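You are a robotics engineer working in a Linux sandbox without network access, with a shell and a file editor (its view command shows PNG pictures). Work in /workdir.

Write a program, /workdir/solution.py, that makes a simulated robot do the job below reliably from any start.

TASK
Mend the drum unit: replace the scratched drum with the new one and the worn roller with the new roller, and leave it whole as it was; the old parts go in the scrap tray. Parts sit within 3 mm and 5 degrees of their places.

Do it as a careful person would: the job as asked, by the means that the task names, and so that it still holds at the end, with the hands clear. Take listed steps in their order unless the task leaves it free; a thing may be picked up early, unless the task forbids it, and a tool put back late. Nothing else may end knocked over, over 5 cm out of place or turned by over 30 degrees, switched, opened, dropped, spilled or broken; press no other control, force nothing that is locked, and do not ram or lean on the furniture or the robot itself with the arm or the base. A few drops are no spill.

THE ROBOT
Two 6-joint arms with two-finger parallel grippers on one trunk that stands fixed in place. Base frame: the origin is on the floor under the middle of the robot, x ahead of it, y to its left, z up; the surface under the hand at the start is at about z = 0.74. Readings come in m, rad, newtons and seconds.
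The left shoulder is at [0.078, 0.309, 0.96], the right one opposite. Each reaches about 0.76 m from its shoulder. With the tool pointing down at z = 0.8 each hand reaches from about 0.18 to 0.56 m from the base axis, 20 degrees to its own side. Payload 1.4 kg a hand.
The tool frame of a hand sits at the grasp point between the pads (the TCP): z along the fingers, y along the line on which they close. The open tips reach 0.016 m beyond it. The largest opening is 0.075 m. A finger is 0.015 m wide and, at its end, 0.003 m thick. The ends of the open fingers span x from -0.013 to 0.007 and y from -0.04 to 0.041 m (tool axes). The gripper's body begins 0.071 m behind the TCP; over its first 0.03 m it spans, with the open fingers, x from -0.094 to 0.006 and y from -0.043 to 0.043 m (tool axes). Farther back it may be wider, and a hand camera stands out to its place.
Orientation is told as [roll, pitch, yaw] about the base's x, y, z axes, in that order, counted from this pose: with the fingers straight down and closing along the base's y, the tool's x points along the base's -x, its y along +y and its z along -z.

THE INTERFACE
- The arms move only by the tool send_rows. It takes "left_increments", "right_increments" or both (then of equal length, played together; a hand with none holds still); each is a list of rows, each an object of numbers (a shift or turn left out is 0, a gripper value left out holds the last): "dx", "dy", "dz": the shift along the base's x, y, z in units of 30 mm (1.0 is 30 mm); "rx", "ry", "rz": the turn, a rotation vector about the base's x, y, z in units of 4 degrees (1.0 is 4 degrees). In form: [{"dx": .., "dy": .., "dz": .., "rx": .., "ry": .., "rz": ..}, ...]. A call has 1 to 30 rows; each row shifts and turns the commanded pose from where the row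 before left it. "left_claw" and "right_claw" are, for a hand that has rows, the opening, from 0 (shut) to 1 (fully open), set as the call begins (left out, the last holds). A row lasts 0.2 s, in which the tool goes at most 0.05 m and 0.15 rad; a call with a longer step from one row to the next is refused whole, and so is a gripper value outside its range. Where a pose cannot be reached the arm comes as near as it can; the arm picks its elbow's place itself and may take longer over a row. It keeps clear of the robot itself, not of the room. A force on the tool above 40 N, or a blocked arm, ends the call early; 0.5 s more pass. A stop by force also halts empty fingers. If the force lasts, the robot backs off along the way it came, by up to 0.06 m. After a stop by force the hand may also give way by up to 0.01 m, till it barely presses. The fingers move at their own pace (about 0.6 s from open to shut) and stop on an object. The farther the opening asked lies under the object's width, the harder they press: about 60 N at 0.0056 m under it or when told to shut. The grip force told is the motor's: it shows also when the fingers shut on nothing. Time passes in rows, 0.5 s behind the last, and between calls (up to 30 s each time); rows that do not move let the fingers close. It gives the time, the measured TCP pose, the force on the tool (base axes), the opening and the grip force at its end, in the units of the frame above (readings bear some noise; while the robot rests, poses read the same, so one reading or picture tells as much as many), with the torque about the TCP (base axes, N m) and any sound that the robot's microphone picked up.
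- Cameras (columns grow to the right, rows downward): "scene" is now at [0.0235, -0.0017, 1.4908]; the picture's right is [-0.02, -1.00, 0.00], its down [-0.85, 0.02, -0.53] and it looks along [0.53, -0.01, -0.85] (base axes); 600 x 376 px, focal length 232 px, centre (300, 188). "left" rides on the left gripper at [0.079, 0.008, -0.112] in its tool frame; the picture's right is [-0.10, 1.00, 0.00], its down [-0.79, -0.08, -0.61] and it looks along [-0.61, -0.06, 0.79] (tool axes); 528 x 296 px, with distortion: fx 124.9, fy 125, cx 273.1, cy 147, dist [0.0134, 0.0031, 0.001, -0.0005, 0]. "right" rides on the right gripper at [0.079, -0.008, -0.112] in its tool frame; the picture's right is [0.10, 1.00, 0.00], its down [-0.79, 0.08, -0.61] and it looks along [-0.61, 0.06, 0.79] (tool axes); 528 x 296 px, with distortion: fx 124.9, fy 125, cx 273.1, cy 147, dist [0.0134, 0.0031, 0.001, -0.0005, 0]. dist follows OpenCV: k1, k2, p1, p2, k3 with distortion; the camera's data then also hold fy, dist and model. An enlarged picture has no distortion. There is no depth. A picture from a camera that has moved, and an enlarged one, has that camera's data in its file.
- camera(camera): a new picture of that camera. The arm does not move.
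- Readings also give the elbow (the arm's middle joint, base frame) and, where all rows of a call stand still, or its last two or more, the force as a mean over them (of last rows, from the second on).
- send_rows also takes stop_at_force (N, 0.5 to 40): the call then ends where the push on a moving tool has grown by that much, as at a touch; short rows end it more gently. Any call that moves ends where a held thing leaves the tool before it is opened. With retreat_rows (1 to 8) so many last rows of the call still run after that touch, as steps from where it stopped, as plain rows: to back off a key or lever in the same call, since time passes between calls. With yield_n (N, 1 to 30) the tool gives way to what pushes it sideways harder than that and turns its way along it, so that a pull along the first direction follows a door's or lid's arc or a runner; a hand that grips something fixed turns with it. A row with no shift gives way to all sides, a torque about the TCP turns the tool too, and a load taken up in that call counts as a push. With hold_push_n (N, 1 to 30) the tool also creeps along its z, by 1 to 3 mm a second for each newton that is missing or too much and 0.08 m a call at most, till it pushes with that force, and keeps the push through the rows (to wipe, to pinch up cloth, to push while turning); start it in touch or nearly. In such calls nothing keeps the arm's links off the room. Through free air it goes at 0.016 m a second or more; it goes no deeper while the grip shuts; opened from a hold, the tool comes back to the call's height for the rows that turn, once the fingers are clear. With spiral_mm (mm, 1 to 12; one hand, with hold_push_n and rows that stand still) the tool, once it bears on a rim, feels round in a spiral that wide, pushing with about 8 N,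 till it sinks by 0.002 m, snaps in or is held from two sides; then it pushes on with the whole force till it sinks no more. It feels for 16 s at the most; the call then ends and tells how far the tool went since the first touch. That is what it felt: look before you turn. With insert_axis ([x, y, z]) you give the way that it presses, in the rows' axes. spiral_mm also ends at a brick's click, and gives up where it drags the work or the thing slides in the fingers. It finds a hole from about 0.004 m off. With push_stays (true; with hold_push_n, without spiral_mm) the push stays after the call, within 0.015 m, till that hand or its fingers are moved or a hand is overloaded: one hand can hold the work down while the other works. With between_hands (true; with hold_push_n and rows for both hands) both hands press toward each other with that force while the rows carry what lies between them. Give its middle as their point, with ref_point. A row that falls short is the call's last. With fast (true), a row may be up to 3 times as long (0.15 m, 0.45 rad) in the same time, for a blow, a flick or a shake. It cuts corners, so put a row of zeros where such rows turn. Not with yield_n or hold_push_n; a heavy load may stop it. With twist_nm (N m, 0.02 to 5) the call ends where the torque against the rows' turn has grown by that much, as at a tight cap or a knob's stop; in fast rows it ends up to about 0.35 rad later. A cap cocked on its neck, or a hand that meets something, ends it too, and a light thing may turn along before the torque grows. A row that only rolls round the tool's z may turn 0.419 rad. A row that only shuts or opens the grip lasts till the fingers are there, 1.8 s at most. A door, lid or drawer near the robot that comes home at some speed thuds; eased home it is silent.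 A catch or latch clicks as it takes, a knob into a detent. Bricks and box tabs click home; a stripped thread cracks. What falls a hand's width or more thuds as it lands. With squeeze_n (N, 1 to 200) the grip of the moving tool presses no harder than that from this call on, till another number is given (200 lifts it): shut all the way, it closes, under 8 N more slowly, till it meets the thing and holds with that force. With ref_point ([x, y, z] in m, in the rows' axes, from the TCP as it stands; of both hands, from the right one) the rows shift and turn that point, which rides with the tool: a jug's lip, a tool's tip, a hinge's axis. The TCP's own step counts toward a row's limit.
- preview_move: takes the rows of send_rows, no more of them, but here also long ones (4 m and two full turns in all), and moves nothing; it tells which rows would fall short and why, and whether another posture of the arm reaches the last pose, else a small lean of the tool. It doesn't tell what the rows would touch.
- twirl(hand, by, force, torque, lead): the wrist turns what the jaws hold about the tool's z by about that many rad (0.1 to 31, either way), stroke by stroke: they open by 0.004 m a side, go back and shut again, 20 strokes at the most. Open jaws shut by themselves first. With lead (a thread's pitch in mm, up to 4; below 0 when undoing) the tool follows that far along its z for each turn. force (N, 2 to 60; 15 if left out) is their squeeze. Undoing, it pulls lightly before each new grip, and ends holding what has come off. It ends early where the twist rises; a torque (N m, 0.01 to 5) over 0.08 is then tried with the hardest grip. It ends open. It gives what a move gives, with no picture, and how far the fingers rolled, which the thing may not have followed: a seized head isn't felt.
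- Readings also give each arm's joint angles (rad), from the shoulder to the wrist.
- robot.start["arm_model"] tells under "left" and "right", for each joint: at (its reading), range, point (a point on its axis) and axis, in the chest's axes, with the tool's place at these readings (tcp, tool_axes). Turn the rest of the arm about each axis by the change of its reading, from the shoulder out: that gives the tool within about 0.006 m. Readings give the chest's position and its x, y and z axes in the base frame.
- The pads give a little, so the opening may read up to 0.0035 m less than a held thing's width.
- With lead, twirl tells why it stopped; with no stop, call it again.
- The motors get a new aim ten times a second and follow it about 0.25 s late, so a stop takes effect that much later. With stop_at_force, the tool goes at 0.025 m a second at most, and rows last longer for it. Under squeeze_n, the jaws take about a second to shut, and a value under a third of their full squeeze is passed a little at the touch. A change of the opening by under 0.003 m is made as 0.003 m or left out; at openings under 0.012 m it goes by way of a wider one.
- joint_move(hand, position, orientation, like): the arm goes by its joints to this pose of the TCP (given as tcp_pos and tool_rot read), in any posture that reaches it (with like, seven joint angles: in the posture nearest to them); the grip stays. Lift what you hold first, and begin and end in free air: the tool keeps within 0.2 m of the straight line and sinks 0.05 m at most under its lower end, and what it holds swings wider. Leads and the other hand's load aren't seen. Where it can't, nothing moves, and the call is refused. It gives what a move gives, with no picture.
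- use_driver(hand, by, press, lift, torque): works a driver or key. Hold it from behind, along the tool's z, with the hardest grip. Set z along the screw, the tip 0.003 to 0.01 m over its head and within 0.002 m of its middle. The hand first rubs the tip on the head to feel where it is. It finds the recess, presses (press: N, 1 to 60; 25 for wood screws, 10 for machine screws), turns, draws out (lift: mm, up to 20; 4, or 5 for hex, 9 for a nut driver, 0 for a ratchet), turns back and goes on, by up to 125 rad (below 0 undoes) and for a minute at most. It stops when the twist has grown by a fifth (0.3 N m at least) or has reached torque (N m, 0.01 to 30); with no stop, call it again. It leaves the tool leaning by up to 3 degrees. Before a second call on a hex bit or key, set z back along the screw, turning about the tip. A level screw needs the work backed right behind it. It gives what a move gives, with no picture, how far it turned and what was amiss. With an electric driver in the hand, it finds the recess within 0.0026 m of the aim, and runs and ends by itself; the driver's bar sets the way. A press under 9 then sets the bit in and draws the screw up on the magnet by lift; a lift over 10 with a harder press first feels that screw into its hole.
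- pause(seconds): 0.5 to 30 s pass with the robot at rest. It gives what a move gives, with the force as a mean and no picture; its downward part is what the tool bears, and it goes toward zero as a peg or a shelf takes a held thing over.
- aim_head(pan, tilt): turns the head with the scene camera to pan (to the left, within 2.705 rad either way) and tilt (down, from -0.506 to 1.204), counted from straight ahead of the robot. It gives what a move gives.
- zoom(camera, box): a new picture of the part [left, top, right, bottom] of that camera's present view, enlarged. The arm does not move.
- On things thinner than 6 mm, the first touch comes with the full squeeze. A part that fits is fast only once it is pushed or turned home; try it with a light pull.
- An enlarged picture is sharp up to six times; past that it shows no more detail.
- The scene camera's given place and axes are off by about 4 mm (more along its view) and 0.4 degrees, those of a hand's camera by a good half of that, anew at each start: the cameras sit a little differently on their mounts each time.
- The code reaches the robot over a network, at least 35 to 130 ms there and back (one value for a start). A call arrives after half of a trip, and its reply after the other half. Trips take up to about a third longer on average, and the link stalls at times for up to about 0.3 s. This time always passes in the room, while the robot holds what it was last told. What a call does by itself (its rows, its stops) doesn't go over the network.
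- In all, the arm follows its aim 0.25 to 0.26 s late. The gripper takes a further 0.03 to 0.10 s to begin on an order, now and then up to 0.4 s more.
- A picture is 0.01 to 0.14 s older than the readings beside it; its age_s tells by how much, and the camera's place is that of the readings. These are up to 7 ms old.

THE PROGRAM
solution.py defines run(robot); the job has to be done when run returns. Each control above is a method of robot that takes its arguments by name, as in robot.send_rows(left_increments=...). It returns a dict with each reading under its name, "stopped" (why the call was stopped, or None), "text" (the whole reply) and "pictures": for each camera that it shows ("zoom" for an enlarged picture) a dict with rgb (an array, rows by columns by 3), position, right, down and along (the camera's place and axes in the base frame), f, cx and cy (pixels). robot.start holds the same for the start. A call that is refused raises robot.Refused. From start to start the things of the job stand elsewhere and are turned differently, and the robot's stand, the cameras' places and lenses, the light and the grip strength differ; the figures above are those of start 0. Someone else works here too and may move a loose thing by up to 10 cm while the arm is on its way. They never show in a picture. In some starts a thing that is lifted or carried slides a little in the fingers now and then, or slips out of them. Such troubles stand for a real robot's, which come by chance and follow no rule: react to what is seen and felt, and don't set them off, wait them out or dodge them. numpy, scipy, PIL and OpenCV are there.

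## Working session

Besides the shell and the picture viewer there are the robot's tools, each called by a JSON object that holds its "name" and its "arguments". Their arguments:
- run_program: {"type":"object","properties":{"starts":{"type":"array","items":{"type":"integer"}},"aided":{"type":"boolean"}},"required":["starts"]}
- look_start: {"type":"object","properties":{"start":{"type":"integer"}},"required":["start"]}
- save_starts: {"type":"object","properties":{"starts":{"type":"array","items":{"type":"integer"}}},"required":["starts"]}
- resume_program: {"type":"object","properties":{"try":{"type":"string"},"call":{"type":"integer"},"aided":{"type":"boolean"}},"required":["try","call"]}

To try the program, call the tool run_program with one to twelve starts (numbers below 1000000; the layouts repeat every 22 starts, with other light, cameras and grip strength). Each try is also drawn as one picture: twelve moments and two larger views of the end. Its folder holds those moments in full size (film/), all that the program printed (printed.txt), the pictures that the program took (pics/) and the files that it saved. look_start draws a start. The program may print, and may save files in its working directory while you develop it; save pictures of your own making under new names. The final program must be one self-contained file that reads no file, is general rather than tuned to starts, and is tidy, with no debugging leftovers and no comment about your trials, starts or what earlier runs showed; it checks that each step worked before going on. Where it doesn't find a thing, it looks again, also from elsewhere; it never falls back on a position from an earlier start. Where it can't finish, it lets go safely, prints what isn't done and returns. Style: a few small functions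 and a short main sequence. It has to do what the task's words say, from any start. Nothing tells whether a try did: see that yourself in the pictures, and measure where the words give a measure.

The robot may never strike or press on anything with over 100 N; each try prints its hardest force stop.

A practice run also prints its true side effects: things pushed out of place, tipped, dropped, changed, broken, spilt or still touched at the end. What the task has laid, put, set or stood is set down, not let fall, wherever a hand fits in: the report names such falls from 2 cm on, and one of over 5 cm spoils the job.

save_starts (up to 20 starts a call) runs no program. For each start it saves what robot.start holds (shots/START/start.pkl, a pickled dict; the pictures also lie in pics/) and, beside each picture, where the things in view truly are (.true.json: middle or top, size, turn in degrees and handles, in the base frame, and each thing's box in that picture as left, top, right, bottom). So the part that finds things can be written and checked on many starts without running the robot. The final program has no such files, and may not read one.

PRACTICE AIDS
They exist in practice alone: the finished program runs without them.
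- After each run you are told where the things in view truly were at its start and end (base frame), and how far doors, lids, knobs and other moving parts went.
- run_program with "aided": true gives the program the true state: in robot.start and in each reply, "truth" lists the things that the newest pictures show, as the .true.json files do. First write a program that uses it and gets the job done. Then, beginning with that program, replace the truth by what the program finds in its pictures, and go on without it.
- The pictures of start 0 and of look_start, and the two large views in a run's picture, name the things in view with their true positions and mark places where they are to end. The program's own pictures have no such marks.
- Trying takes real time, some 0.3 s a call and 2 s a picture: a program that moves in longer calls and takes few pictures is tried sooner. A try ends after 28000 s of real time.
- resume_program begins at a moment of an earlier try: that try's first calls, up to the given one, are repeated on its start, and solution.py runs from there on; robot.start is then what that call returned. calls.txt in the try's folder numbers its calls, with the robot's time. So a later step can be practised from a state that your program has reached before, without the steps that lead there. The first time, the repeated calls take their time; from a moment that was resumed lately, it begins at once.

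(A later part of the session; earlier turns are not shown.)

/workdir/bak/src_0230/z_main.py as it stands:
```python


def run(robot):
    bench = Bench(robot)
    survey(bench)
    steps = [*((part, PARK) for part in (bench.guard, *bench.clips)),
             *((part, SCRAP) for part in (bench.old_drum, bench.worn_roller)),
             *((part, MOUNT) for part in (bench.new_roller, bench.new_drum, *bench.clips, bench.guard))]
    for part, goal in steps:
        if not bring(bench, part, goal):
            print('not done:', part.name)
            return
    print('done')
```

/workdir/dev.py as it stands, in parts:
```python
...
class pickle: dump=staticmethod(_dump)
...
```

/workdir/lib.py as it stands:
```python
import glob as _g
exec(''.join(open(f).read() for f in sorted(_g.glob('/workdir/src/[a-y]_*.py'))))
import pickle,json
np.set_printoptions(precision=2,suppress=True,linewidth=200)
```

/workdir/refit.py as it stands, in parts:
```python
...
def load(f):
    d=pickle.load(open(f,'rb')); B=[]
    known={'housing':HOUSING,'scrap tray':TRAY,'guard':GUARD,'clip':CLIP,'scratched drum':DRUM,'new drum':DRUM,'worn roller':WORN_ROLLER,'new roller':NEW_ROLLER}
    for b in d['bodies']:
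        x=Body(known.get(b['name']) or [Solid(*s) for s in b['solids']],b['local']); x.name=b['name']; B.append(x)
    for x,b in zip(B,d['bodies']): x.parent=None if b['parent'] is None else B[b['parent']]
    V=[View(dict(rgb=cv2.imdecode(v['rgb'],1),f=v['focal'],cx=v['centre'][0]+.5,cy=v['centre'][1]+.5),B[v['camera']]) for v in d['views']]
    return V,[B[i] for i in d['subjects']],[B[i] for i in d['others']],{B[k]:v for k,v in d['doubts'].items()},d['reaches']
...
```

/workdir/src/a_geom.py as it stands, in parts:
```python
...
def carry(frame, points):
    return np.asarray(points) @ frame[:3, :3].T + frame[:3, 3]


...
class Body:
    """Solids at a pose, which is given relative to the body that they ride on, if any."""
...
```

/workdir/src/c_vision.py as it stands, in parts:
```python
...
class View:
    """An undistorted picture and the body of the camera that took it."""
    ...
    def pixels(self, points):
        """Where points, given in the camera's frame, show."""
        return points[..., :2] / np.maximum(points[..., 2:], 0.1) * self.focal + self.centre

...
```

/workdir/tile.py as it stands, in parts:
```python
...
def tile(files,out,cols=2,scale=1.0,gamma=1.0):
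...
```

```bash
cd /workdir; cat src/g_job.py src/z_main.py; cat build.py dev.py
```

```text
# ---------------------------------------------------------------- moves

CRUISE = TABLE + 92
GENTLE, FIRM = 22, 200


def carried(bench, arm):
    return next((thing for thing in bench.things if thing.parent is arm.hand), None)


def carrier(bench, part):
    return next((arm for arm in bench.arms if part.parent is arm.hand), None)


def check_grip(bench, arm):
    part = carried(bench, arm)
    if part and arm.gap < min(part.widths) - 5:
        part.attach(None)
        bench.things.remove(part)
        raise Trouble(f'the {part.name} slipped out')


def fly(bench, arm, target, gap=None):
    """Go up, over everything on the table and down to a pose, with whatever the hand carries."""
    part = carried(bench, arm)
    load = np.vstack([[(0, 0, 16)], *([carry(inv(arm.hand.pose), part.corners)] if part else [])])
    rise, drop = (max(CRUISE - carry(frame, load)[:, 2].min(), 0) for frame in (arm.pose, target))
    if rise > 3:
        arm.step([0, 0, rise])
    arm.travel(shift(z=drop) @ target, load, gap=gap)
    check_grip(bench, arm)
    if norm(arm.way(shift(z=drop) @ target)[:3]) > 30:
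        raise Trouble('the arm was held up')
    arm.settle(target, 4)
    check_grip(bench, arm)


def withdraw(bench, arm):
    """Take an arm straight up and out of the head's view."""
    arm.ease()
    if norm(arm.way(arm.home)[:3]) > 30:
        arm.step([0, 0, max(CRUISE + 30 - arm.pose[2, 3], 1)], pace=12)
        arm.travel(arm.home)


def find(bench, thing):
    """Find a thing where it was last seen or else anywhere, from the head and then from either side."""
    found = thing in bench.things and bench.watch(thing) or bench.search(thing)
    for arm in bench.arms:
        if not found and not carried(bench, arm):
            middle = bench.housing.pose[1, 3] if bench.housing in bench.things else AREA_MIDDLE[1]
            fly(bench, arm, shift(440, middle + 250 * arm.side, 940) @ turn('z', -70 * arm.side) @ DOWN, 75)
            found = bench.search(thing, arm)
            withdraw(bench, arm)
            bench.watch(thing)
    if not found:
        raise Trouble(f'the {thing.name} is not to be seen')
    if thing not in bench.things:
        bench.things.append(thing)


def close_in(bench, arm, thing, local, gap, rise=14):
    """Bring the hand to a pose that is given in a thing's frame, looking on the way."""
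    fly(bench, arm, shift(z=HOVER) @ thing.pose @ local, gap)
    if not bench.look(arm, thing):
        raise Trouble(f'the {thing.name} is not where it was')
    for _ in range(4):
        arm.settle(shift(z=rise) @ thing.pose @ local, 1.5)
        if not bench.look(arm, thing, detail=(thing.pose @ local @ shift(z=16))[:3, 3]):
            raise Trouble(f'the {thing.name} is lost from sight')
        error = arm.way(shift(z=rise) @ thing.pose @ local)
        if norm(error[:2]) < 3 and norm(error[3:]) < 0.03:
            break
    arm.settle(shift(z=4) @ thing.pose @ local, pace=8)
    arm.go(thing.pose @ local, pace=3)


def hold_down(bench, arm, hold):
    close_in(bench, arm, bench.housing, hold, 0, rise=35)
    arm.snapped = False
    arm.press(HOLD_FORCE)
    if arm.force() < HOLD_FORCE - 8:
        raise Trouble('the finger found no hold on the housing')


def grasp(arm, part, width):
    """Close the fingers on a part, higher up if they meet what it sits on. A gentle grip lets a push fit slide out."""
    for _ in range(3):
        arm.grip(0, squeeze_n=GENTLE if part.snaps else FIRM)
        excess = arm.gap + 1 - width
        if abs(excess) < 2.5:
            return
        arm.grip(width + 12)
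        if excess < 0:
            break
        arm.step([0, 0, 3], after=[STILL])
    raise Trouble(f'the grip missed the {part.name}')


def take(bench, arm, part, grip, width):
    """Grip a part and lift it clear."""
    close_in(bench, arm, part, grip, width + 12)
    grasp(arm, part, width)
    parent, local = part.parent, part.local
    lift = part.entry + 14 if parent else 20
    part.attach(arm.hand)
    part.fast = False
    arm.step([0, 0, lift], pace=3, after=[STILL] * 2)
    check_grip(bench, arm)
    if arm.force() < -7:
        arm.step([0, 0, -lift], pace=3)
        release(arm, part)
        part.parent, part.local = parent, local
        raise Trouble(f'the {part.name} is stuck')
    if part.snaps:
        arm.grip(0, squeeze_n=FIRM)


def pick_up(bench, part, places):
    """Take a part so that it can go to one of the places; the other hand holds the housing against a pull."""
    snapped = part.snaps and part.parent is bench.housing
    for arm, grip, width, stance in plans(bench, part, places)[:12]:
        hold = plan_hold(bench, part, arm, stance @ grip) if snapped else None
        if hold or not snapped:
            part.local = part.local @ inv(part.pose) @ stance
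            if hold:
                hold_down(bench, *hold)
            take(bench, arm, part, grip, width)
            if hold:
                withdraw(bench, hold[0])
            return True
    return False


def release(arm, part):
    part.attach(None)
    arm.grip(arm.gap + 11)
    arm.step([0, 0, 35], pace=8)


def set_down(bench, arm, part, place, ground=None):
    """Lower a part till it rests on the table, or on another ground, and let go."""
    fly(bench, arm, shift(z=45) @ place @ inv(part.local))
    if ground:
        local = inv(ground.pose) @ place
        if not bench.look(arm, ground, held=part):
            raise Trouble(f'the {ground.name} is not where it was')
        place = ground.pose @ local
        arm.settle(shift(z=45) @ place @ inv(part.local), 3)
    else:
        bench.inspect(arm, part)
    arm.settle(shift(z=6) @ place @ inv(part.local), 2, pace=10)
    arm.press(0)
    arm.ease()
    check_grip(bench, arm)
    release(arm, part)
    part.local = pose((*part.pose[:2, 3], place[2, 3]), place[:3, :3])


def lay_in_tray(bench, arm, part, place):
    set_down(bench, arm, part, place, bench.tray)


def line_up(bench, arm, part, seat, rise):
    """Hold a part over its seat, correcting till the camera sees it there."""
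    focus = seat @ shift(-122 * part.round)
    for _ in range(6):
        arm.settle(shift(z=rise) @ bench.housing.pose @ seat @ inv(part.local))
        check_grip(bench, arm)
        detail = None if part is bench.guard else (shift(z=rise - 8) @ bench.housing.pose @ focus)[:3, 3]
        if not bench.look(arm, bench.housing, held=part, detail=detail):
            raise Trouble('the housing is lost from sight')
        if (bench.misfit(part, shift(z=rise) @ seat) < (0.8, 1.5 if part.round else 0.8, 2.5)).all():
            return


def sink(bench, arm, part, seat, rise):
    """Lower a part into the housing; if it does not follow, lift it out again. Tells if it followed."""
    arm.go(shift(z=rise) @ bench.housing.pose @ seat @ inv(part.local), pace=3)
    check_grip(bench, arm)
    bench.look(arm, bench.housing, held=part)
    followed = bench.misfit(part, shift(z=rise) @ seat)[2] < 7.8
    if not followed:
        arm.step([0, 0, part.entry + 10 - rise], pace=4)
        bench.look(arm, bench.housing, held=part)
    return followed


def insert(bench, arm, part, place):
    """Put a part into the housing, push it home if it snaps, and let go."""
    seat = inv(bench.housing.pose) @ place
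    fly(bench, arm, shift(z=part.entry + 25) @ place @ inv(part.local))
    if not bench.look(arm, bench.housing, held=part):
        raise Trouble('the housing is not where it was')
    for _ in range(3):
        line_up(bench, arm, part, seat, part.entry + 5)
        arm.snapped, grip = False, inv(part.local)
        if all(sink(bench, arm, part, seat, rise) for rise in ((part.entry - 14, 0) if part.round else (0,))):
            break
    else:
        raise Trouble(f'the {part.name} catches on the housing')
    if part.snaps:
        arm.press(PUSH_FORCE)
        arm.ease(0.65)
    release(arm, part)
    part.parent, part.local = bench.housing, part.seat
    for force in (PUSH_FORCE + 2, PUSH_FORCE + 7):
        if part.snaps and not arm.snapped:
            close_in(bench, arm, part, shift(z=part.depth + 7.4) @ grip, 0)
            arm.press(force)
            arm.ease()
    part.fast = arm.snapped or not part.snaps


# ---------------------------------------------------------------- the job

def is_parked(bench, part):
    return part.parent is None and bench.housing.distance(part.corners) > 10


def is_scrapped(bench, part):
    return (abs(carry(inv(bench.tray.pose), part.corners)[:, :2]) < (152, 57)).all()


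def is_mounted(bench, part):
    return part.fast and part.parent is bench.housing


Goal = namedtuple('Goal', 'words places leave reached')
PARK = Goal('set aside', parking_places, set_down, is_parked)
SCRAP = Goal('in the scrap tray', tray_places, lay_in_tray, is_scrapped)
MOUNT = Goal('fitted', seat_places, insert, is_mounted)


def locate(bench, part):
    """Find a part: where it was left, in its seat or anywhere."""
    if part.parent is bench.housing:
        if bench.seated(part):
            return
    elif part in bench.things and bench.watch(part):
        return
    if part in bench.things:
        bench.things.remove(part)
    part.attach(None)
    if bench.seated(part):
        bench.things.append(part)
    else:
        find(bench, part)


def advance(bench, part, goal):
    """Take a part to its goal or, if no hand can do that in one go, to a free place on the table."""
    for way in (goal, PARK):
        places = way.places(bench, part)
        if carrier(bench, part) or pick_up(bench, part, places):
            arm = carrier(bench, part)
            _, place = best_place(bench, arm, part, inv(part.local), arm.gap + 10, places, play=-1)
            if place is not None:
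                return way.leave(bench, arm, part, place)
    raise Trouble(f'no hand can move the {part.name}')


def bring(bench, part, goal):
    """Work on a part till it is seen at its goal."""
    for _ in range(8):
        try:
            for thing in (bench.housing, bench.tray) if goal is SCRAP else (bench.housing,):
                find(bench, thing)
            if carrier(bench, part):
                check_grip(bench, carrier(bench, part))
            else:
                locate(bench, part)
                if goal.reached(bench, part):
                    return True
            advance(bench, part, goal)
        except (Trouble, bench.robot.Refused) as trouble:
            print(f'{part.name}: {trouble}')
        for arm in sorted(bench.arms, key=lambda arm: arm.touch is not None):
            withdraw(bench, arm)
    return False


def survey(bench):
    """Move the arms out of the view, find the things and set up the hands' cameras."""
    for arm in bench.arms:
        arm.travel(arm.home, gap=75)
    bench.robot.aim_head(pan=0.05, tilt=1.05)
    bench.scene = Body([], camera_pose(bench.robot.camera(camera='scene')['pictures']['scene']))
    find(bench, bench.housing)
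    bench.scene_doubt = np.zeros(6)
    for thing in (bench.tray, bench.new_drum, bench.new_roller):
        find(bench, thing)
    for arm in bench.arms:
        for y in (60, 160, 260):
            arm.travel(shift(270, bench.housing.pose[1, 3] + y * arm.side, CRUISE + 25) @ DOWN)
            if bench.align_camera(arm):
                break
        withdraw(bench, arm)
    view = bench.overview()
    bench.first = view, view.cover(bench.things)


def job_steps(bench):
    """Each part with its goal, in order; the last steps look over what still shows of the work."""
    fasteners, old_parts = (*bench.clips, bench.guard), (bench.old_drum, bench.worn_roller)
    stages = ((fasteners[::-1], PARK), (old_parts, SCRAP), ((bench.new_roller, bench.new_drum, *fasteners), MOUNT),
              (old_parts, SCRAP), (bench.clips, MOUNT))
    return [(part, goal) for parts, goal in stages for part in parts]


def let_go(bench):
    """Set down what a hand still holds and take both hands away."""
    for arm in bench.arms:
        part = carried(bench, arm)
        if part:
            bring(bench, part, PARK)
        withdraw(bench, arm)


def run(robot):
    bench = Bench(robot)
    steps = job_steps(bench)
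    undone = list(steps)
    try:
        survey(bench)
        for part, goal in steps:
            if bring(bench, part, goal):
                undone.remove((part, goal))
            elif goal is MOUNT or part.parent is bench.housing:
                break
            let_go(bench)
    except (Trouble, robot.Refused) as trouble:
        print(trouble)
    let_go(bench)
    for part, goal in dict.fromkeys(undone):
        print(f'Not done: the {part.name} is not {goal.words}.')
    if not undone:
        print('The drum unit is mended.')
import sys,pickle
# usage: build.py [final] | build.py dev exp.py
import glob,os
mods=sorted(glob.glob('src/[a-y]_*.py'))
src=''.join(open(f).read() for f in mods)
if sys.argv[1]=='final':
    src+=open('src/z_main.py').read()
else:
    arm={s:pickle.load(open(f'shots/{s}/start.pkl','rb'))['arm_model'] for s in [0]}
    if os.path.exists('src/z_main.py'): src+=open('src/z_main.py').read()
    src+='\nARM=%r\n'%arm[0]+open('dev.py').read()+''.join(open(f).read() for f in sys.argv[2:])
open('solution.py','w').write(src)

import pickle, time, traceback, sys
np.set_printoptions(precision=1,suppress=True,linewidth=200)
_log=open('log.txt','w')
def log(*a):
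    _log.write(' '.join(str(x) for x in a)+'\n'); _log.flush()
def show(d): return np.r_[d[:3],np.degrees(d[3:])].round(1)
def xyz(T): return np.r_[T[:3,3],Rotation.from_matrix(T[:3,:3]).as_euler('xyz',degrees=True)].round(1)
class Spy:
    n=0; truth=None; last=None
    def __init__(s,r): s.r=r; s.start=r.start; s.Refused=r.Refused
    def __getattr__(s,name):
        f=getattr(s.r,name)
        def call(**kw):
            r=f(**kw); Spy.n+=1
            if r.get('truth'): Spy.truth=r['truth']
            if name=='send_rows':
                for h in('left','right'):
                    if h+'_increments' not in kw: continue
                    extra=[l[:200] for l in r['text'].split('\n') if not l.startswith(('left_','right_','chest','head','clock','left joints','right joints'))]
                    log(f'    #{Spy.n}',h[0],'t',r['clock'],'p',(np.array(r[h+'_tcp_pos'])*1000).round(1),np.degrees(r[h+'_tool_rot']).round(1),'F',np.array(r[h+'_wrist_force']),'g',round(r[h+'_finger_gap']*1000,1),round(r[h+'_finger_force']),extra or '')
            return r
        return call
def tr(*names):
    if Spy.truth is None: return
    t=Spy.truth['things'] if isinstance(Spy.truth,dict) else Spy.truth
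    log('   truth',[(x['name'],x['centre'],x['yaw'],x['tilt']) for x in t if any(n in x['name'] for n in names) and 'centre' in x])
def draw(view,subjects,others,scale=1,gamma=0.6,dots=True):
    im=cv2.resize((255*(view.rgb/255.)**gamma).astype(np.uint8),None,fx=scale,fy=scale,interpolation=cv2.INTER_CUBIC)
    P,N,C,_=outline(view,subjects,others)
    if dots and len(P):
        sc=view.focal/np.median(P[:,2]); o,st=find_edges(view,view.pixels(P),N,C,max(3,round(1.5*sc)))
        for q,a,b in zip(view.pixels(P),o,st): cv2.circle(im,tuple(((q+0.5)*scale*16-8).astype(int)),int(8*scale**.7),(255,0,255) if b<=3 else (0,255,255) if abs(a)<max(1.5,0.7*sc) else (255,255,0) if a>0 else (0,0,255),-1,cv2.LINE_8,4)
    return im[...,::-1].copy()
def _name(b): return getattr(b,'name','hand' if b.solids is PALM else 'cam' if not b.solids else 'tip')
def _err(b):
    if Spy.truth is None: return
    t=Spy.truth['things'] if isinstance(Spy.truth,dict) else Spy.truth
    c=[x for x in t if _name(b) in x['name'] and 'centre' in x]
    if not c: return
    C=np.vstack([s.corners for s in b.solids]); m=carry(b.pose,(C.min(0)+C.max(0))/2); x=min(c,key=lambda x:norm(np.array(x['centre'])*1000-m))
    return np.r_[m-np.array(x['centre'])*1000,(heading(b.pose)-x['yaw']+45)%90-45]
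_fit=fit; _k=[0]
def fit(views,subjects,others,doubts,reaches=REACHES):
    _k[0]+=1; before={b:b.local for b in doubts}; guess=sys._getframe(1).f_code.co_name=='search'
    small=[{k:v for k,v in vars(w).items() if k!='image'} for w in views]
    if not guess: pickle.dump((small,subjects,others,doubts,reaches),open(f'f{_k[0]:03}.pkl','wb'))
    M=_fit(views,subjects,others,doubts,reaches)
    if guess: log(f'      guess',_name(subjects[0]),xyz(subjects[0].pose)[[0,1,2,5]],[round(float(M[s]),2) for s in subjects[:2]]); return M
    sh=lambda b:{'housing':'H','scratched drum':'od','new drum':'nd','worn roller':'wr','new roller':'nr','scrap tray':'tray','guard':'G','clip':'c'}.get(_name(b),_name(b))
    fm=lambda a:'['+' '.join(f'{x+0:g}' for x in np.round(a,1)+0.)+']'
    log(f'  f{_k[0]:03} #{Spy.n} v{len(views)}',' '.join(f'{sh(s)}{M[s]*100:.0f}' for s in subjects),'|',' '.join(f'{sh(b)}{fm(xyz(inv(before[b])@b.local))}' for b in doubts if np.any(doubts[b])),'| at',fm(xyz(subjects[0].pose)[[0,1,2,5]]),*[f'{sh(b)}-true{fm(e)}' for b in subjects if b in doubts for e in [_err(b)] if e is not None])
    ims=[draw(v,subjects,others) for v in views]; ims=[np.pad(i,((0,max(j.shape[0] for j in ims)-i.shape[0]),(0,0),(0,0))) for i in ims]; cv2.imwrite(f'f{_k[0]:03}.jpg',np.hstack(ims),[cv2.IMWRITE_JPEG_QUALITY,92])
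    return M
class _P(pickle.Pickler):
    pass
def _dump(obj,f):
    small,subjects,others,doubts,reaches=obj; ids={}; out=[]
    def b(x):
        if x is None: return None
        if id(x) not in ids:
            ids[id(x)]=len(out); out.append(None)
            out[ids[id(x)]]=dict(name=_name(x),solids=[(s.corners,s.colour) for s in x.solids],local=x.local,parent=b(x.parent))
        return ids[id(x)]
    _pd(dict(views=[{**v,'camera':b(v['camera']),'rgb':cv2.imencode('.png',v['rgb'])[1]} for v in small],subjects=[b(x) for x in subjects],others=[b(x) for x in others],doubts={b(k):v for k,v in doubts.items()},reaches=reaches,bodies=out),f)
_pd=pickle.dump
class pickle: dump=staticmethod(_dump)
def _wrap(name,after=None):
    f=globals()[name]
    def g(*a,**k):
        log(name,*[getattr(x,'name') for x in a if hasattr(x,'name')],f'#{Spy.n}')
        r=f(*a,**k)
        if after: after(r,*a)
        return r
    globals()[name]=g
for _n in('bring','hold_down','set_down','insert','line_up','release','sink'): _wrap(_n)
PARK=PARK._replace(leave=set_down)
_wrap('take',lambda r,bench,arm,part,grip,width:log('   grip',xyz(grip@DOWN),width))
_misfit=Bench.misfit
def misfit(bench,part,seat):
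    r=_misfit(bench,part,seat); log('   misfit',r,xyz(inv(seat)@inv(bench.housing.pose)@part.pose)); return r
Bench.misfit=misfit
_print=print
def print(*a): log('PRINT',*a); _print(*a)
_overview=Bench.overview
def _o(self,arm=None):
    view=_overview(self,arm); cv2.imwrite(f'over_{Spy.n}.jpg',view.rgb[...,::-1]); return view
Bench.overview=_o
_guesses=Bench.guesses
def _g(self,thing,arm):
    g=_guesses(self,thing,arm); log('  search',thing.name,f'#{Spy.n}',[xyz(x[0])[[0,1,5]].round().tolist() for x in g]); return g
Bench.guesses=_g
_run=run
def run(robot):
    try: _run(Spy(robot))
    except Exception:
        log(traceback.format_exc()); _print(traceback.format_exc()[-200:])
```

```bash
cd /workdir; ls; ls runs | tail -30; cat off.py lg.sh ed.py exp_c.py; ls runs/032_start3; grep sample runs/032_start3/log.txt | head -50
```

```text
__pycache__
ba.py
ba1.pkl
ba2.pkl
ba2.py
bak
build.py
dev.py
e.py
e1.py
ed.py
exp_c.py
exp_d.py
exp_k.py
exp_r.py
exp_s.py
lg.sh
lib.py
lib0.py
lib1.py
lib2.py
mk.py
model.py
off.py
old
pics
refit.py
runs
shots
solution.py
src
start0
t1.py
t2.py
t3.py
t4.py
t5.py
t6.py
t7.py
t8.py
t9.py
tile.py
tr.py
tv.py
v
vis.py
021_start4
021_start5
022_start0
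023_start4
024_start4
025_start0
026_start0
026_start2
026_start3
026_start5
026_start6
026_start7
026_start8
026_start9
027_start0
028_start0
029_start10
029_start11
029_start12
029_start13
029_start14
029_start15
029_start8
029_start9
030_start11
031_start0
032_start12
032_start14
032_start3
032_start7
from refit import *
import glob,time
def pic(f):
    d=json.load(open(f+'.json')); d['rgb']=cv2.imread(f+'.png')[...,::-1].copy(); return d
def truth(s):
    t=json.load(open(glob.glob(f'shots/{s}/pics/*scene.true.json')[0])); return t['things'] if isinstance(t,dict) else t
def fake(s):
    class R: start=pickle.load(open(f'shots/{s}/start.pkl','rb')); Refused=KeyError
    b=Bench(R); T={x['name']:x for x in truth(s)}
    at=lambda n,z,extra=0: shift(*np.array(T[n].get('centre') or T[n]['top'])[:2]*1000,z)@turn('z',T[n]['yaw']+extra)
    b.housing.local=at('drum housing',TABLE); b.tray.local=at('scrap',TABLE,90)
    b.new_drum.local=at('new drum',T['new drum']['centre'][2]*1000); b.new_roller.local=at('new roller',758)
    b.things+=[b.housing,b.tray,b.new_drum,b.new_roller]
    return b
#!/bin/bash
# usage: lg.sh run [from-pattern] 
f=$(ls -d runs/$1*/ | head -1)log.txt
grep -v '^    #' $f | grep -v guess | sed 's/  */ /g; s/-0\. /0 /g; s/\. / /g' | cut -c1-210
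def edit(p, pairs):
    s=open(p).read()
    for a,b in pairs:
        if isinstance(a,tuple):
            i=s.index(a[0]); j=s.index(a[1],i) if a[1] else len(s); s=s[:i]+b+s[j:]
        else:
            assert s.count(a)==1,(p,a,s.count(a)); s=s.replace(a,b)
    open(p,'w').write(s)
def _run(robot):
    bench=Bench(robot); survey(bench); rng=np.random.default_rng(int(bench.housing.pose[0,3]*100))
    for part in (bench.guard,*bench.clips):
        if not bring(bench,part,PARK): return
    def T(name):
        t=Spy.truth['things'] if isinstance(Spy.truth,dict) else Spy.truth
        return [x for x in t if name in x['name'] and 'centre' in x]
    def pack(v): return dict(rgb=cv2.imencode('.png',v.rgb)[1],f=v.focal,cx=v.centre[0]+.5,cy=v.centre[1]+.5,cam=v.camera.pose)
    bench.overview(); off=bench.housing.pose[:3,3]+(0,0,30)-np.array(T('housing')[0]['centre'])*1000; off[2]=0
    data=[]; pos=[c.pose[:3,3].copy() for c in bench.clips]; H=bench.housing.pose
    for c in bench.clips: bench.things.remove(c)
    room,br,grid=bench.free_places()
    for k in range(26):
        i=k%2; p=pos[i]
        opts=[(min(a.margin(F),a.margin(shift(z=90)@F))+rng.uniform(0,.5)*(a.margin(F)>.15),a,F) for a in bench.arms for yaw in range(-120,121,15) for lean in (0,20) for F in [shift(*p[:2],TABLE+3)@turn('z',yaw)@tip_pose(lean,0)] if has_room(a,F,50,bench.things,3)]
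        if not opts: continue
        m,arm,F=max(opts,key=lambda o:min(o[0],.4)+o[0]*.2)
        if arm.margin(F)<0.05: continue
        try:
            fly(bench,arm,shift(z=40)@F,50); arm.settle(F,2); arm.grip(0,squeeze_n=20); got=arm.gap>5
            if got:
                for _ in range(200):
                    cells=grid[(room>25)&(grid[...,0]<600)&(grid[...,0]>290)&((br<np.percentile(br[room>25],35))|(rng.random()<.35))]; q=cells[rng.integers(len(cells))]
                    G=shift(*q,TABLE+rng.uniform(20,45))@turn('z',rng.uniform(-150,150))@turn('x',rng.uniform(-35,35))@tip_pose(rng.uniform(-35,42),0)
                    if norm(q-pos[1-i][:2])>90 and strain(arm,G)<1 and has_room(arm,G,50,bench.things,3): break
                fly(bench,arm,G); arm.grip(50)
        except Trouble as e: log('T',e)
        before=bench.overview() if False else None
        withdraw(bench,arm); over=bench.overview()
        cs=T('bearing clip')
        if len(cs)<2: log('hidden'); continue
        c=max(cs,key=lambda x:norm(np.array(x['centre'])*1000+off-pos[1-i])); pos[i]=np.array(c['centre'])*1000+off
        v=bench.view(None,box_points(pos[i][:2],(45,45),pos[i][2]))
        data.append(dict(truth=c,pos=pos[i].copy(),head=pack(v),over=pack(over),things=[(x.name,x.pose) for x in bench.things])); log('sample',k,got,c)
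        _pd(data,open('clips.pkl','wb'))
calls.txt
clips.pkl
f003.jpg
f003.pkl
f005.jpg
f005.pkl
f007.jpg
f007.pkl
f008.jpg
f008.pkl
f010.jpg
f010.pkl
f011.jpg
f011.pkl
f012.jpg
f012.pkl
f013.jpg
f013.pkl
f014.jpg
f014.pkl
f015.jpg
f015.pkl
f016.jpg
f016.pkl
f017.jpg
f017.pkl
f018.jpg
f018.pkl
f019.jpg
f019.pkl
f020.jpg
f020.pkl
f021.jpg
f021.pkl
f022.jpg
f022.pkl
f023.jpg
f023.pkl
f024.jpg
f024.pkl
f025.jpg
f025.pkl
f026.jpg
f026.pkl
f027.jpg
f027.pkl
f028.jpg
f028.pkl
f029.jpg
f029.pkl
f030.jpg
f030.pkl
f031.jpg
f031.pkl
f032.jpg
f032.pkl
f033.jpg
f033.pkl
f034.jpg
f034.pkl
f035.jpg
f035.pkl
f036.jpg
f036.pkl
f037.jpg
f037.pkl
f038.jpg
f038.pkl
f039.jpg
f039.pkl
f040.jpg
f040.pkl
f041.jpg
f041.pkl
f042.jpg
f042.pkl
f043.jpg
f043.pkl
f044.jpg
f044.pkl
f045.jpg
f045.pkl
f046.jpg
f046.pkl
f047.jpg
f047.pkl
f048.jpg
f048.pkl
f049.jpg
f049.pkl
f050.jpg
f050.pkl
f051.jpg
f051.pkl
f052.jpg
f052.pkl
f053.jpg
f053.pkl
f054.jpg
f054.pkl
f055.jpg
f055.pkl
f056.jpg
f056.pkl
f057.jpg
f057.pkl
film
film.png
log.txt
over_11.jpg
over_14.jpg
over_150.jpg
over_210.jpg
over_211.jpg
over_223.jpg
over_231.jpg
over_244.jpg
over_25.jpg
over_28.jpg
over_5.jpg
over_8.jpg
over_92.jpg
pics
printed.txt
solution.py
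sample 0 True {'name': 'bearing clip', 'centre': [0.324, 0.446, 0.747], 'size': [0.014, 0.024, 0.025], 'yaw': 166.0, 'tilt': 90, 'foot_top_z': [0.74, 0.754]}
sample 1 False {'name': 'bearing clip', 'centre': [0.609, -0.167, 0.752], 'size': [0.014, 0.024, 0.025], 'yaw': -125.0, 'tilt': 0, 'foot_top_z': [0.74, 0.765]}
sample 2 True {'name': 'bearing clip', 'centre': [0.566, 0.09, 0.75], 'size': [0.014, 0.024, 0.025], 'yaw': 61.0, 'tilt': 52, 'foot_top_z': [0.733, 0.768]}
```

View /workdir/start0/pics/000_scene.png

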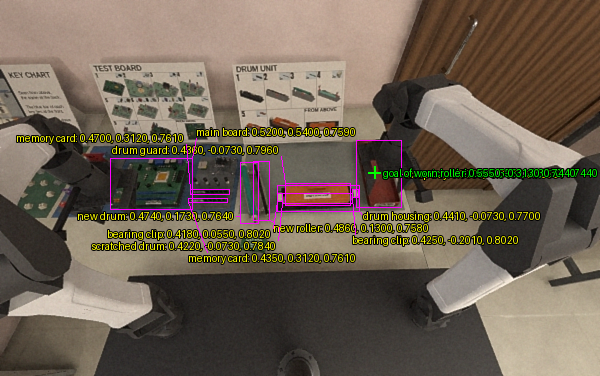

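```bash
cd /workdir; for s in 3 7 12 14; do echo $s; grep -E 'sample|hidden|^T ' runs/032_start$s/log.txt | cut -c1-170 | sed "s/'name': 'bearing clip', //; s/'size': \[0.014, 0.024, 0.025\], //"; tail -3 runs/032_start$s/log.txt | cut -c1-200; done; cat refit.py tile.py
```

```text
3
sample 0 True {'centre': [0.324, 0.446, 0.747], 'yaw': 166.0, 'tilt': 90, 'foot_top_z': [0.74, 0.754]}
sample 1 False {'centre': [0.609, -0.167, 0.752], 'yaw': -125.0, 'tilt': 0, 'foot_top_z': [0.74, 0.765]}
sample 2 True {'centre': [0.566, 0.09, 0.75], 'yaw': 61.0, 'tilt': 52, 'foot_top_z': [0.733, 0.768]}
    #242 l t 339.8 p [307.6 398.2 966.4] [ 1.5 -0.4 12.6] F [-1.5 -1.6 -1.4] g 50.0 0 
    #243 l t 341.5 p [252.6 413.8 983.7] [-2.4  3.5  2.4] F [1.7 0.8 1.6] g 50.0 0 
sample 2 True {'name': 'bearing clip', 'centre': [0.566, 0.09, 0.75], 'size': [0.014, 0.024, 0.025], 'yaw': 61.0, 'tilt': 52, 'foot_top_z': [0.733, 0.768]}
7
sample 0 True {'centre': [0.376, 0.384, 0.747], 'yaw': -104.0, 'tilt': 90, 'foot_top_z': [0.74, 0.754]}
sample 1 True {'centre': [0.369, -0.26, 0.747], 'yaw': -156.0, 'tilt': 90, 'foot_top_z': [0.74, 0.754]}
sample 2 True {'centre': [0.343, 0.465, 0.75], 'yaw': 164.0, 'tilt': 52, 'foot_top_z': [0.733, 0.768]}
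sample 3 True {'centre': [0.329, -0.211, 0.747], 'yaw': 160.0, 'tilt': 90, 'foot_top_z': [0.74, 0.754]}
sample 4 True {'centre': [0.34, 0.245, 0.752], 'yaw': 50.0, 'tilt': 180, 'foot_top_z': [0.74, 0.765]}
sample 5 True {'centre': [0.627, -0.002, 0.747], 'yaw': -76.0, 'tilt': 90, 'foot_top_z': [0.74, 0.754]}
sample 6 True {'centre': [0.39, 0.402, 0.747], 'yaw': -88.0, 'tilt': 90, 'foot_top_z': [0.74, 0.754]}
sample 8 True {'centre': [0.571, 0.1, 0.747], 'yaw': -135.0, 'tilt': 90, 'foot_top_z': [0.74, 0.754]}
sample 10 True {'centre': [0.34, 0.145, 0.752], 'yaw': -107.0, 'tilt': 90, 'foot_top_z': [0.74, 0.764]}
sample 12 True {'centre': [0.518, 0.074, 0.747], 'yaw': -58.0, 'tilt': 90, 'foot_top_z': [0.74, 0.754]}
sample 14 True {'centre': [0.565, 0.122, 0.752], 'yaw': -15.0, 'tilt': 90, 'foot_top_z': [0.74, 0.764]}
sample 16 True {'centre': [0.337, 0.405, 0.75], 'yaw': 102.0, 'tilt': 52, 'foot_top_z': [0.733, 0.768]}
sample 18 False {'centre': [0.321, 0.411, 0.752], 'yaw': 93.0, 'tilt': 90, 'foot_top_z': [0.74, 0.764]}
sample 20 True {'centre': [0.579, 0.117, 0.75], 'yaw': 23.0, 'tilt': 52, 'foot_top_z': [0.733, 0.768]}
sample 22 True {'centre': [0.356, 0.422, 0.747], 'yaw': -180.0, 'tilt': 90, 'foot_top_z': [0.74, 0.754]}
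sample 24 True {'centre': [0.334, 0.235, 0.747], 'yaw': 52.0, 'tilt': 90, 'foot_top_z': [0.74, 0.754]}
    #397 l t 660.2 p [352.4 262.7 857.8] [  -0.8   -4.2 -116.2] F [ 0.4  0.4 -1.9] g 49.9 0 
    #398 l t 665.4 p [252.5 420.2 979.1] [-3.2  0.3  3.5] F [-2.5 -2.5 -1.6] g 49.9 0 
sample 24 True {'name': 'bearing clip', 'centre': [0.334, 0.235, 0.747], 'size': [0.014, 0.024, 0.025], 'yaw': 52.0, 'tilt': 90, 'foot_top_z': [0.74, 0.754]}
12
sample 0 True {'centre': [0.35, 0.111, 0.752], 'yaw': -121.0, 'tilt': 90, 'foot_top_z': [0.74, 0.764]}
sample 1 True {'centre': [0.513, 0.106, 0.747], 'yaw': -112.0, 'tilt': 90, 'foot_top_z': [0.74, 0.754]}
sample 2 False {'centre': [0.34, 0.144, 0.752], 'yaw': 75.0, 'tilt': 90, 'foot_top_z': [0.74, 0.764]}
sample 3 True {'centre': [0.561, 0.133, 0.747], 'yaw': 109.0, 'tilt': 90, 'foot_top_z': [0.74, 0.754]}
sample 4 True {'centre': [0.291, 0.115, 0.752], 'yaw': 7.0, 'tilt': 180, 'foot_top_z': [0.74, 0.765]}
sample 5 True {'centre': [0.503, 0.045, 0.747], 'yaw': 84.0, 'tilt': 90, 'foot_top_z': [0.74, 0.754]}
sample 6 True {'centre': [0.59, 0.086, 0.752], 'yaw': 38.0, 'tilt': 180, 'foot_top_z': [0.74, 0.765]}
sample 7 True {'centre': [0.353, 0.348, 0.747], 'yaw': 52.0, 'tilt': 90, 'foot_top_z': [0.74, 0.754]}
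sample 8 True {'centre': [0.606, 0.046, 0.747], 'yaw': -63.0, 'tilt': 90, 'foot_top_z': [0.74, 0.754]}
sample 9 True {'centre': [0.333, 0.482, 0.752], 'yaw': -17.0, 'tilt': 90, 'foot_top_z': [0.74, 0.764]}
sample 11 False {'centre': [0.325, 0.498, 0.752], 'yaw': -57.0, 'tilt': 90, 'foot_top_z': [0.74, 0.764]}
sample 13 True {'centre': [0.553, 0.041, 0.747], 'yaw': 61.0, 'tilt': 90, 'foot_top_z': [0.74, 0.754]}
sample 15 True {'centre': [0.334, 0.485, 0.75], 'yaw': -123.0, 'tilt': 52, 'foot_top_z': [0.733, 0.768]}
sample 17 True {'centre': [0.32, 0.2, 0.752], 'yaw': -40.0, 'tilt': 0, 'foot_top_z': [0.74, 0.765]}
sample 19 True {'centre': [0.328, 0.223, 0.752], 'yaw': -26.0, 'tilt': 90, 'foot_top_z': [0.74, 0.764]}
sample 21 True {'centre': [0.497, 0.032, 0.752], 'yaw': -23.0, 'tilt': 180, 'foot_top_z': [0.74, 0.765]}
sample 23 True {'centre': [0.265, 0.37, 0.752], 'yaw': 5.0, 'tilt': 180, 'foot_top_z': [0.74, 0.765]}
sample 25 True {'centre': [0.483, 0.051, 0.752], 'yaw': 61.0, 'tilt': 90, 'foot_top_z': [0.74, 0.764]}
    #434 l t 733.6 p [479.5  77.  865.8] [-17.  -34.7 -15.8] F [-0.5 -0.3 -1.8] g 50.4 0 
    #435 l t 737.7 p [248.7 421.8 982.8] [ 1.3 -2.3  5.6] F [ 1.  -0.2  0.4] g 50.4 0 
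sample 25 True {'name': 'bearing clip', 'centre': [0.483, 0.051, 0.752], 'size': [0.014, 0.024, 0.025], 'yaw': 61.0, 'tilt': 90, 'foot_top_z': [0.74, 0.764]}
14
sample 0 True {'centre': [0.35, 0.461, 0.747], 'yaw': -56.0, 'tilt': 90, 'foot_top_z': [0.74, 0.754]}
sample 1 True {'centre': [0.512, -0.205, 0.752], 'yaw': -52.0, 'tilt': 0, 'foot_top_z': [0.74, 0.765]}
sample 2 True {'centre': [0.344, 0.417, 0.747], 'yaw': -61.0, 'tilt': 90, 'foot_top_z': [0.74, 0.754]}
sample 3 True {'centre': [0.585, -0.235, 0.747], 'yaw': -159.0, 'tilt': 90, 'foot_top_z': [0.74, 0.754]}
sample 4 True {'centre': [0.318, 0.468, 0.747], 'yaw': 92.0, 'tilt': 90, 'foot_top_z': [0.74, 0.754]}
sample 6 True {'centre': [0.331, 0.017, 0.747], 'yaw': 27.0, 'tilt': 90, 'foot_top_z': [0.74, 0.754]}
sample 8 True {'centre': [0.331, 0.076, 0.747], 'yaw': -30.0, 'tilt': 90, 'foot_top_z': [0.74, 0.754]}
sample 10 False {'centre': [0.285, 0.02, 0.747], 'yaw': -31.0, 'tilt': 90, 'foot_top_z': [0.74, 0.754]}
sample 12 True {'centre': [0.59, -0.128, 0.747], 'yaw': -15.0, 'tilt': 90, 'foot_top_z': [0.74, 0.754]}
sample 14 True {'centre': [0.609, -0.103, 0.747], 'yaw': -146.0, 'tilt': 90, 'foot_top_z': [0.74, 0.754]}
    #303 r t 498.6 p [582.  -96.2 861. ] [-14.1 -13.6  89.6] F [-3.6 -2.1 -1.3] g 49.6 0 
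    #304 r t 503.2 p [ 249.5 -416.7  977. ] [ 0.  -0.8  2.8] F [ 2.8 -1.8  1.4] g 49.6 0 
sample 14 True {'name': 'bearing clip', 'centre': [0.609, -0.103, 0.747], 'size': [0.014, 0.024, 0.025], 'yaw': -146.0, 'tilt': 90, 'foot_top_z': [0.74, 0.754]}
from lib import *
import sys
def load(f):
    d=pickle.load(open(f,'rb')); B=[]
    known={'housing':HOUSING,'scrap tray':TRAY,'guard':GUARD,'clip':CLIP,'scratched drum':DRUM,'new drum':DRUM,'worn roller':WORN_ROLLER,'new roller':NEW_ROLLER}
    for b in d['bodies']:
        x=Body(known.get(b['name']) or [Solid(*s) for s in b['solids']],b['local']); x.name=b['name']; B.append(x)
    for x,b in zip(B,d['bodies']): x.parent=None if b['parent'] is None else B[b['parent']]
    V=[View(dict(rgb=cv2.imdecode(v['rgb'],1),f=v['focal'],cx=v['centre'][0]+.5,cy=v['centre'][1]+.5),B[v['camera']]) for v in d['views']]
    return V,[B[i] for i in d['subjects']],[B[i] for i in d['others']],{B[k]:v for k,v in d['doubts'].items()},d['reaches']
def xyz(T): return np.r_[T[:3,3],Rotation.from_matrix(T[:3,:3]).as_euler('xyz',degrees=True)].round(1)
def draw(view,subjects,others,scale=1,gamma=0.6,dots=True):
    im=cv2.resize((255*(view.rgb/255.)**gamma).astype(np.uint8),None,fx=scale,fy=scale,interpolation=cv2.INTER_CUBIC)
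    P,N,C,_=outline(view,subjects,others)
    if dots and len(P):
        sc=view.focal/np.median(P[:,2]); o,st=find_edges(view,view.pixels(P),N,C,max(3,round(1.5*sc)))
        for q,a,b in zip(view.pixels(P),o,st): cv2.circle(im,tuple(((q+0.5)*scale*16-8).astype(int)),int(8*scale**.7),(255,0,255) if b<=3 else (0,255,255) if abs(a)<max(1.5,0.7*sc) else (255,255,0) if a>0 else (0,0,255),-1,cv2.LINE_8,4)
    return im[...,::-1].copy()
if __name__=='__main__':
    V,S,O,D,R=load(sys.argv[1]); sc=float(sys.argv[2]) if len(sys.argv)>2 else 1
    pre=[draw(v,S,O,sc) for v in V]; before={b:b.local for b in D}
    M=fit(V,S,O,D); print([(s.name,round(float(M[s]),2)) for s in S],[(b.name,xyz(inv(before[b])@b.local)) for b in D],xyz(S[0].pose))
    import tile; tile.tile(([*pre] if sc==1 else [])+[draw(v,S,O,sc) for v in V],'v/a.png',len(V) if sc==1 else 1)
import sys,cv2,numpy as np
def tile(files,out,cols=2,scale=1.0,gamma=1.0):
    ims=[]
    for f in files:
        im=cv2.imread(f) if isinstance(f,str) else f
        if gamma!=1: im=(255*(im/255.)**gamma).astype(np.uint8)
        if scale!=1: im=cv2.resize(im,None,fx=scale,fy=scale,interpolation=cv2.INTER_CUBIC if scale>1 else cv2.INTER_AREA)
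        if isinstance(f,str): cv2.putText(im,f.split('/')[-1][:-4],(3,14),0,0.5,(0,255,255),1)
        ims.append(im)
    rows=[ims[i:i+cols] for i in range(0,len(ims),cols)]
    W=max(sum(i.shape[1] for i in r) for r in rows); H=sum(max(i.shape[0] for i in r) for r in rows)
    m=np.zeros((H,W,3),np.uint8); y=0
    for r in rows:
        x=0
        for i in r: m[y:y+i.shape[0],x:x+i.shape[1]]=i; x+=i.shape[1]
        y+=max(i.shape[0] for i in r)
    cv2.imwrite(out,m)
if __name__=='__main__':
    tile(sys.argv[5:],sys.argv[1],int(sys.argv[2]),float(sys.argv[3]),float(sys.argv[4]))
```

```bash
cd /workdir; cat lib.py; cat > cl.py <<'E'
from refit import *
import tile
def data():
    out=[]
    for s in (3,7,12,14):
        for d in pickle.load(open(f'runs/032_start{s}/clips.pkl','rb')):
            d['s']=s; t=d['truth']
            d['kind']={0:'up',180:'down',52:'lean'}.get(t['tilt']) or ('side' if t['centre'][2]<0.749 else 'end')
            out.append(d)
    return out
def mkview(p): return View(dict(rgb=cv2.imdecode(p['rgb'],1),f=p['f'],cx=p['cx'],cy=p['cy']),Body([],p['cam']))
if __name__=='__main__':
    ims=[]
    for i,d in enumerate(data()):
        v=mkview(d['head']); c=v.pixels(carry(inv(v.camera.pose),d['pos'])).astype(int)
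        im=np.pad(v.rgb[...,::-1],((80,80),(80,80),(0,0)))[c[1]+30:c[1]+130,c[0]+30:c[0]+130]
        im=cv2.resize(im,None,fx=1.6,fy=1.6,interpolation=cv2.INTER_CUBIC); cv2.putText(im,f"{i} {d['kind']} {d['truth']['yaw']:.0f}",(2,12),0,0.45,(0,0,255),1); ims.append(im)
    tile.tile(ims,'v/a.png',8)
E
python3 cl.py
```

```text
import glob as _g
exec(''.join(open(f).read() for f in sorted(_g.glob('/workdir/src/[a-y]_*.py'))))
import pickle,json
np.set_printoptions(precision=2,suppress=True,linewidth=200)
```

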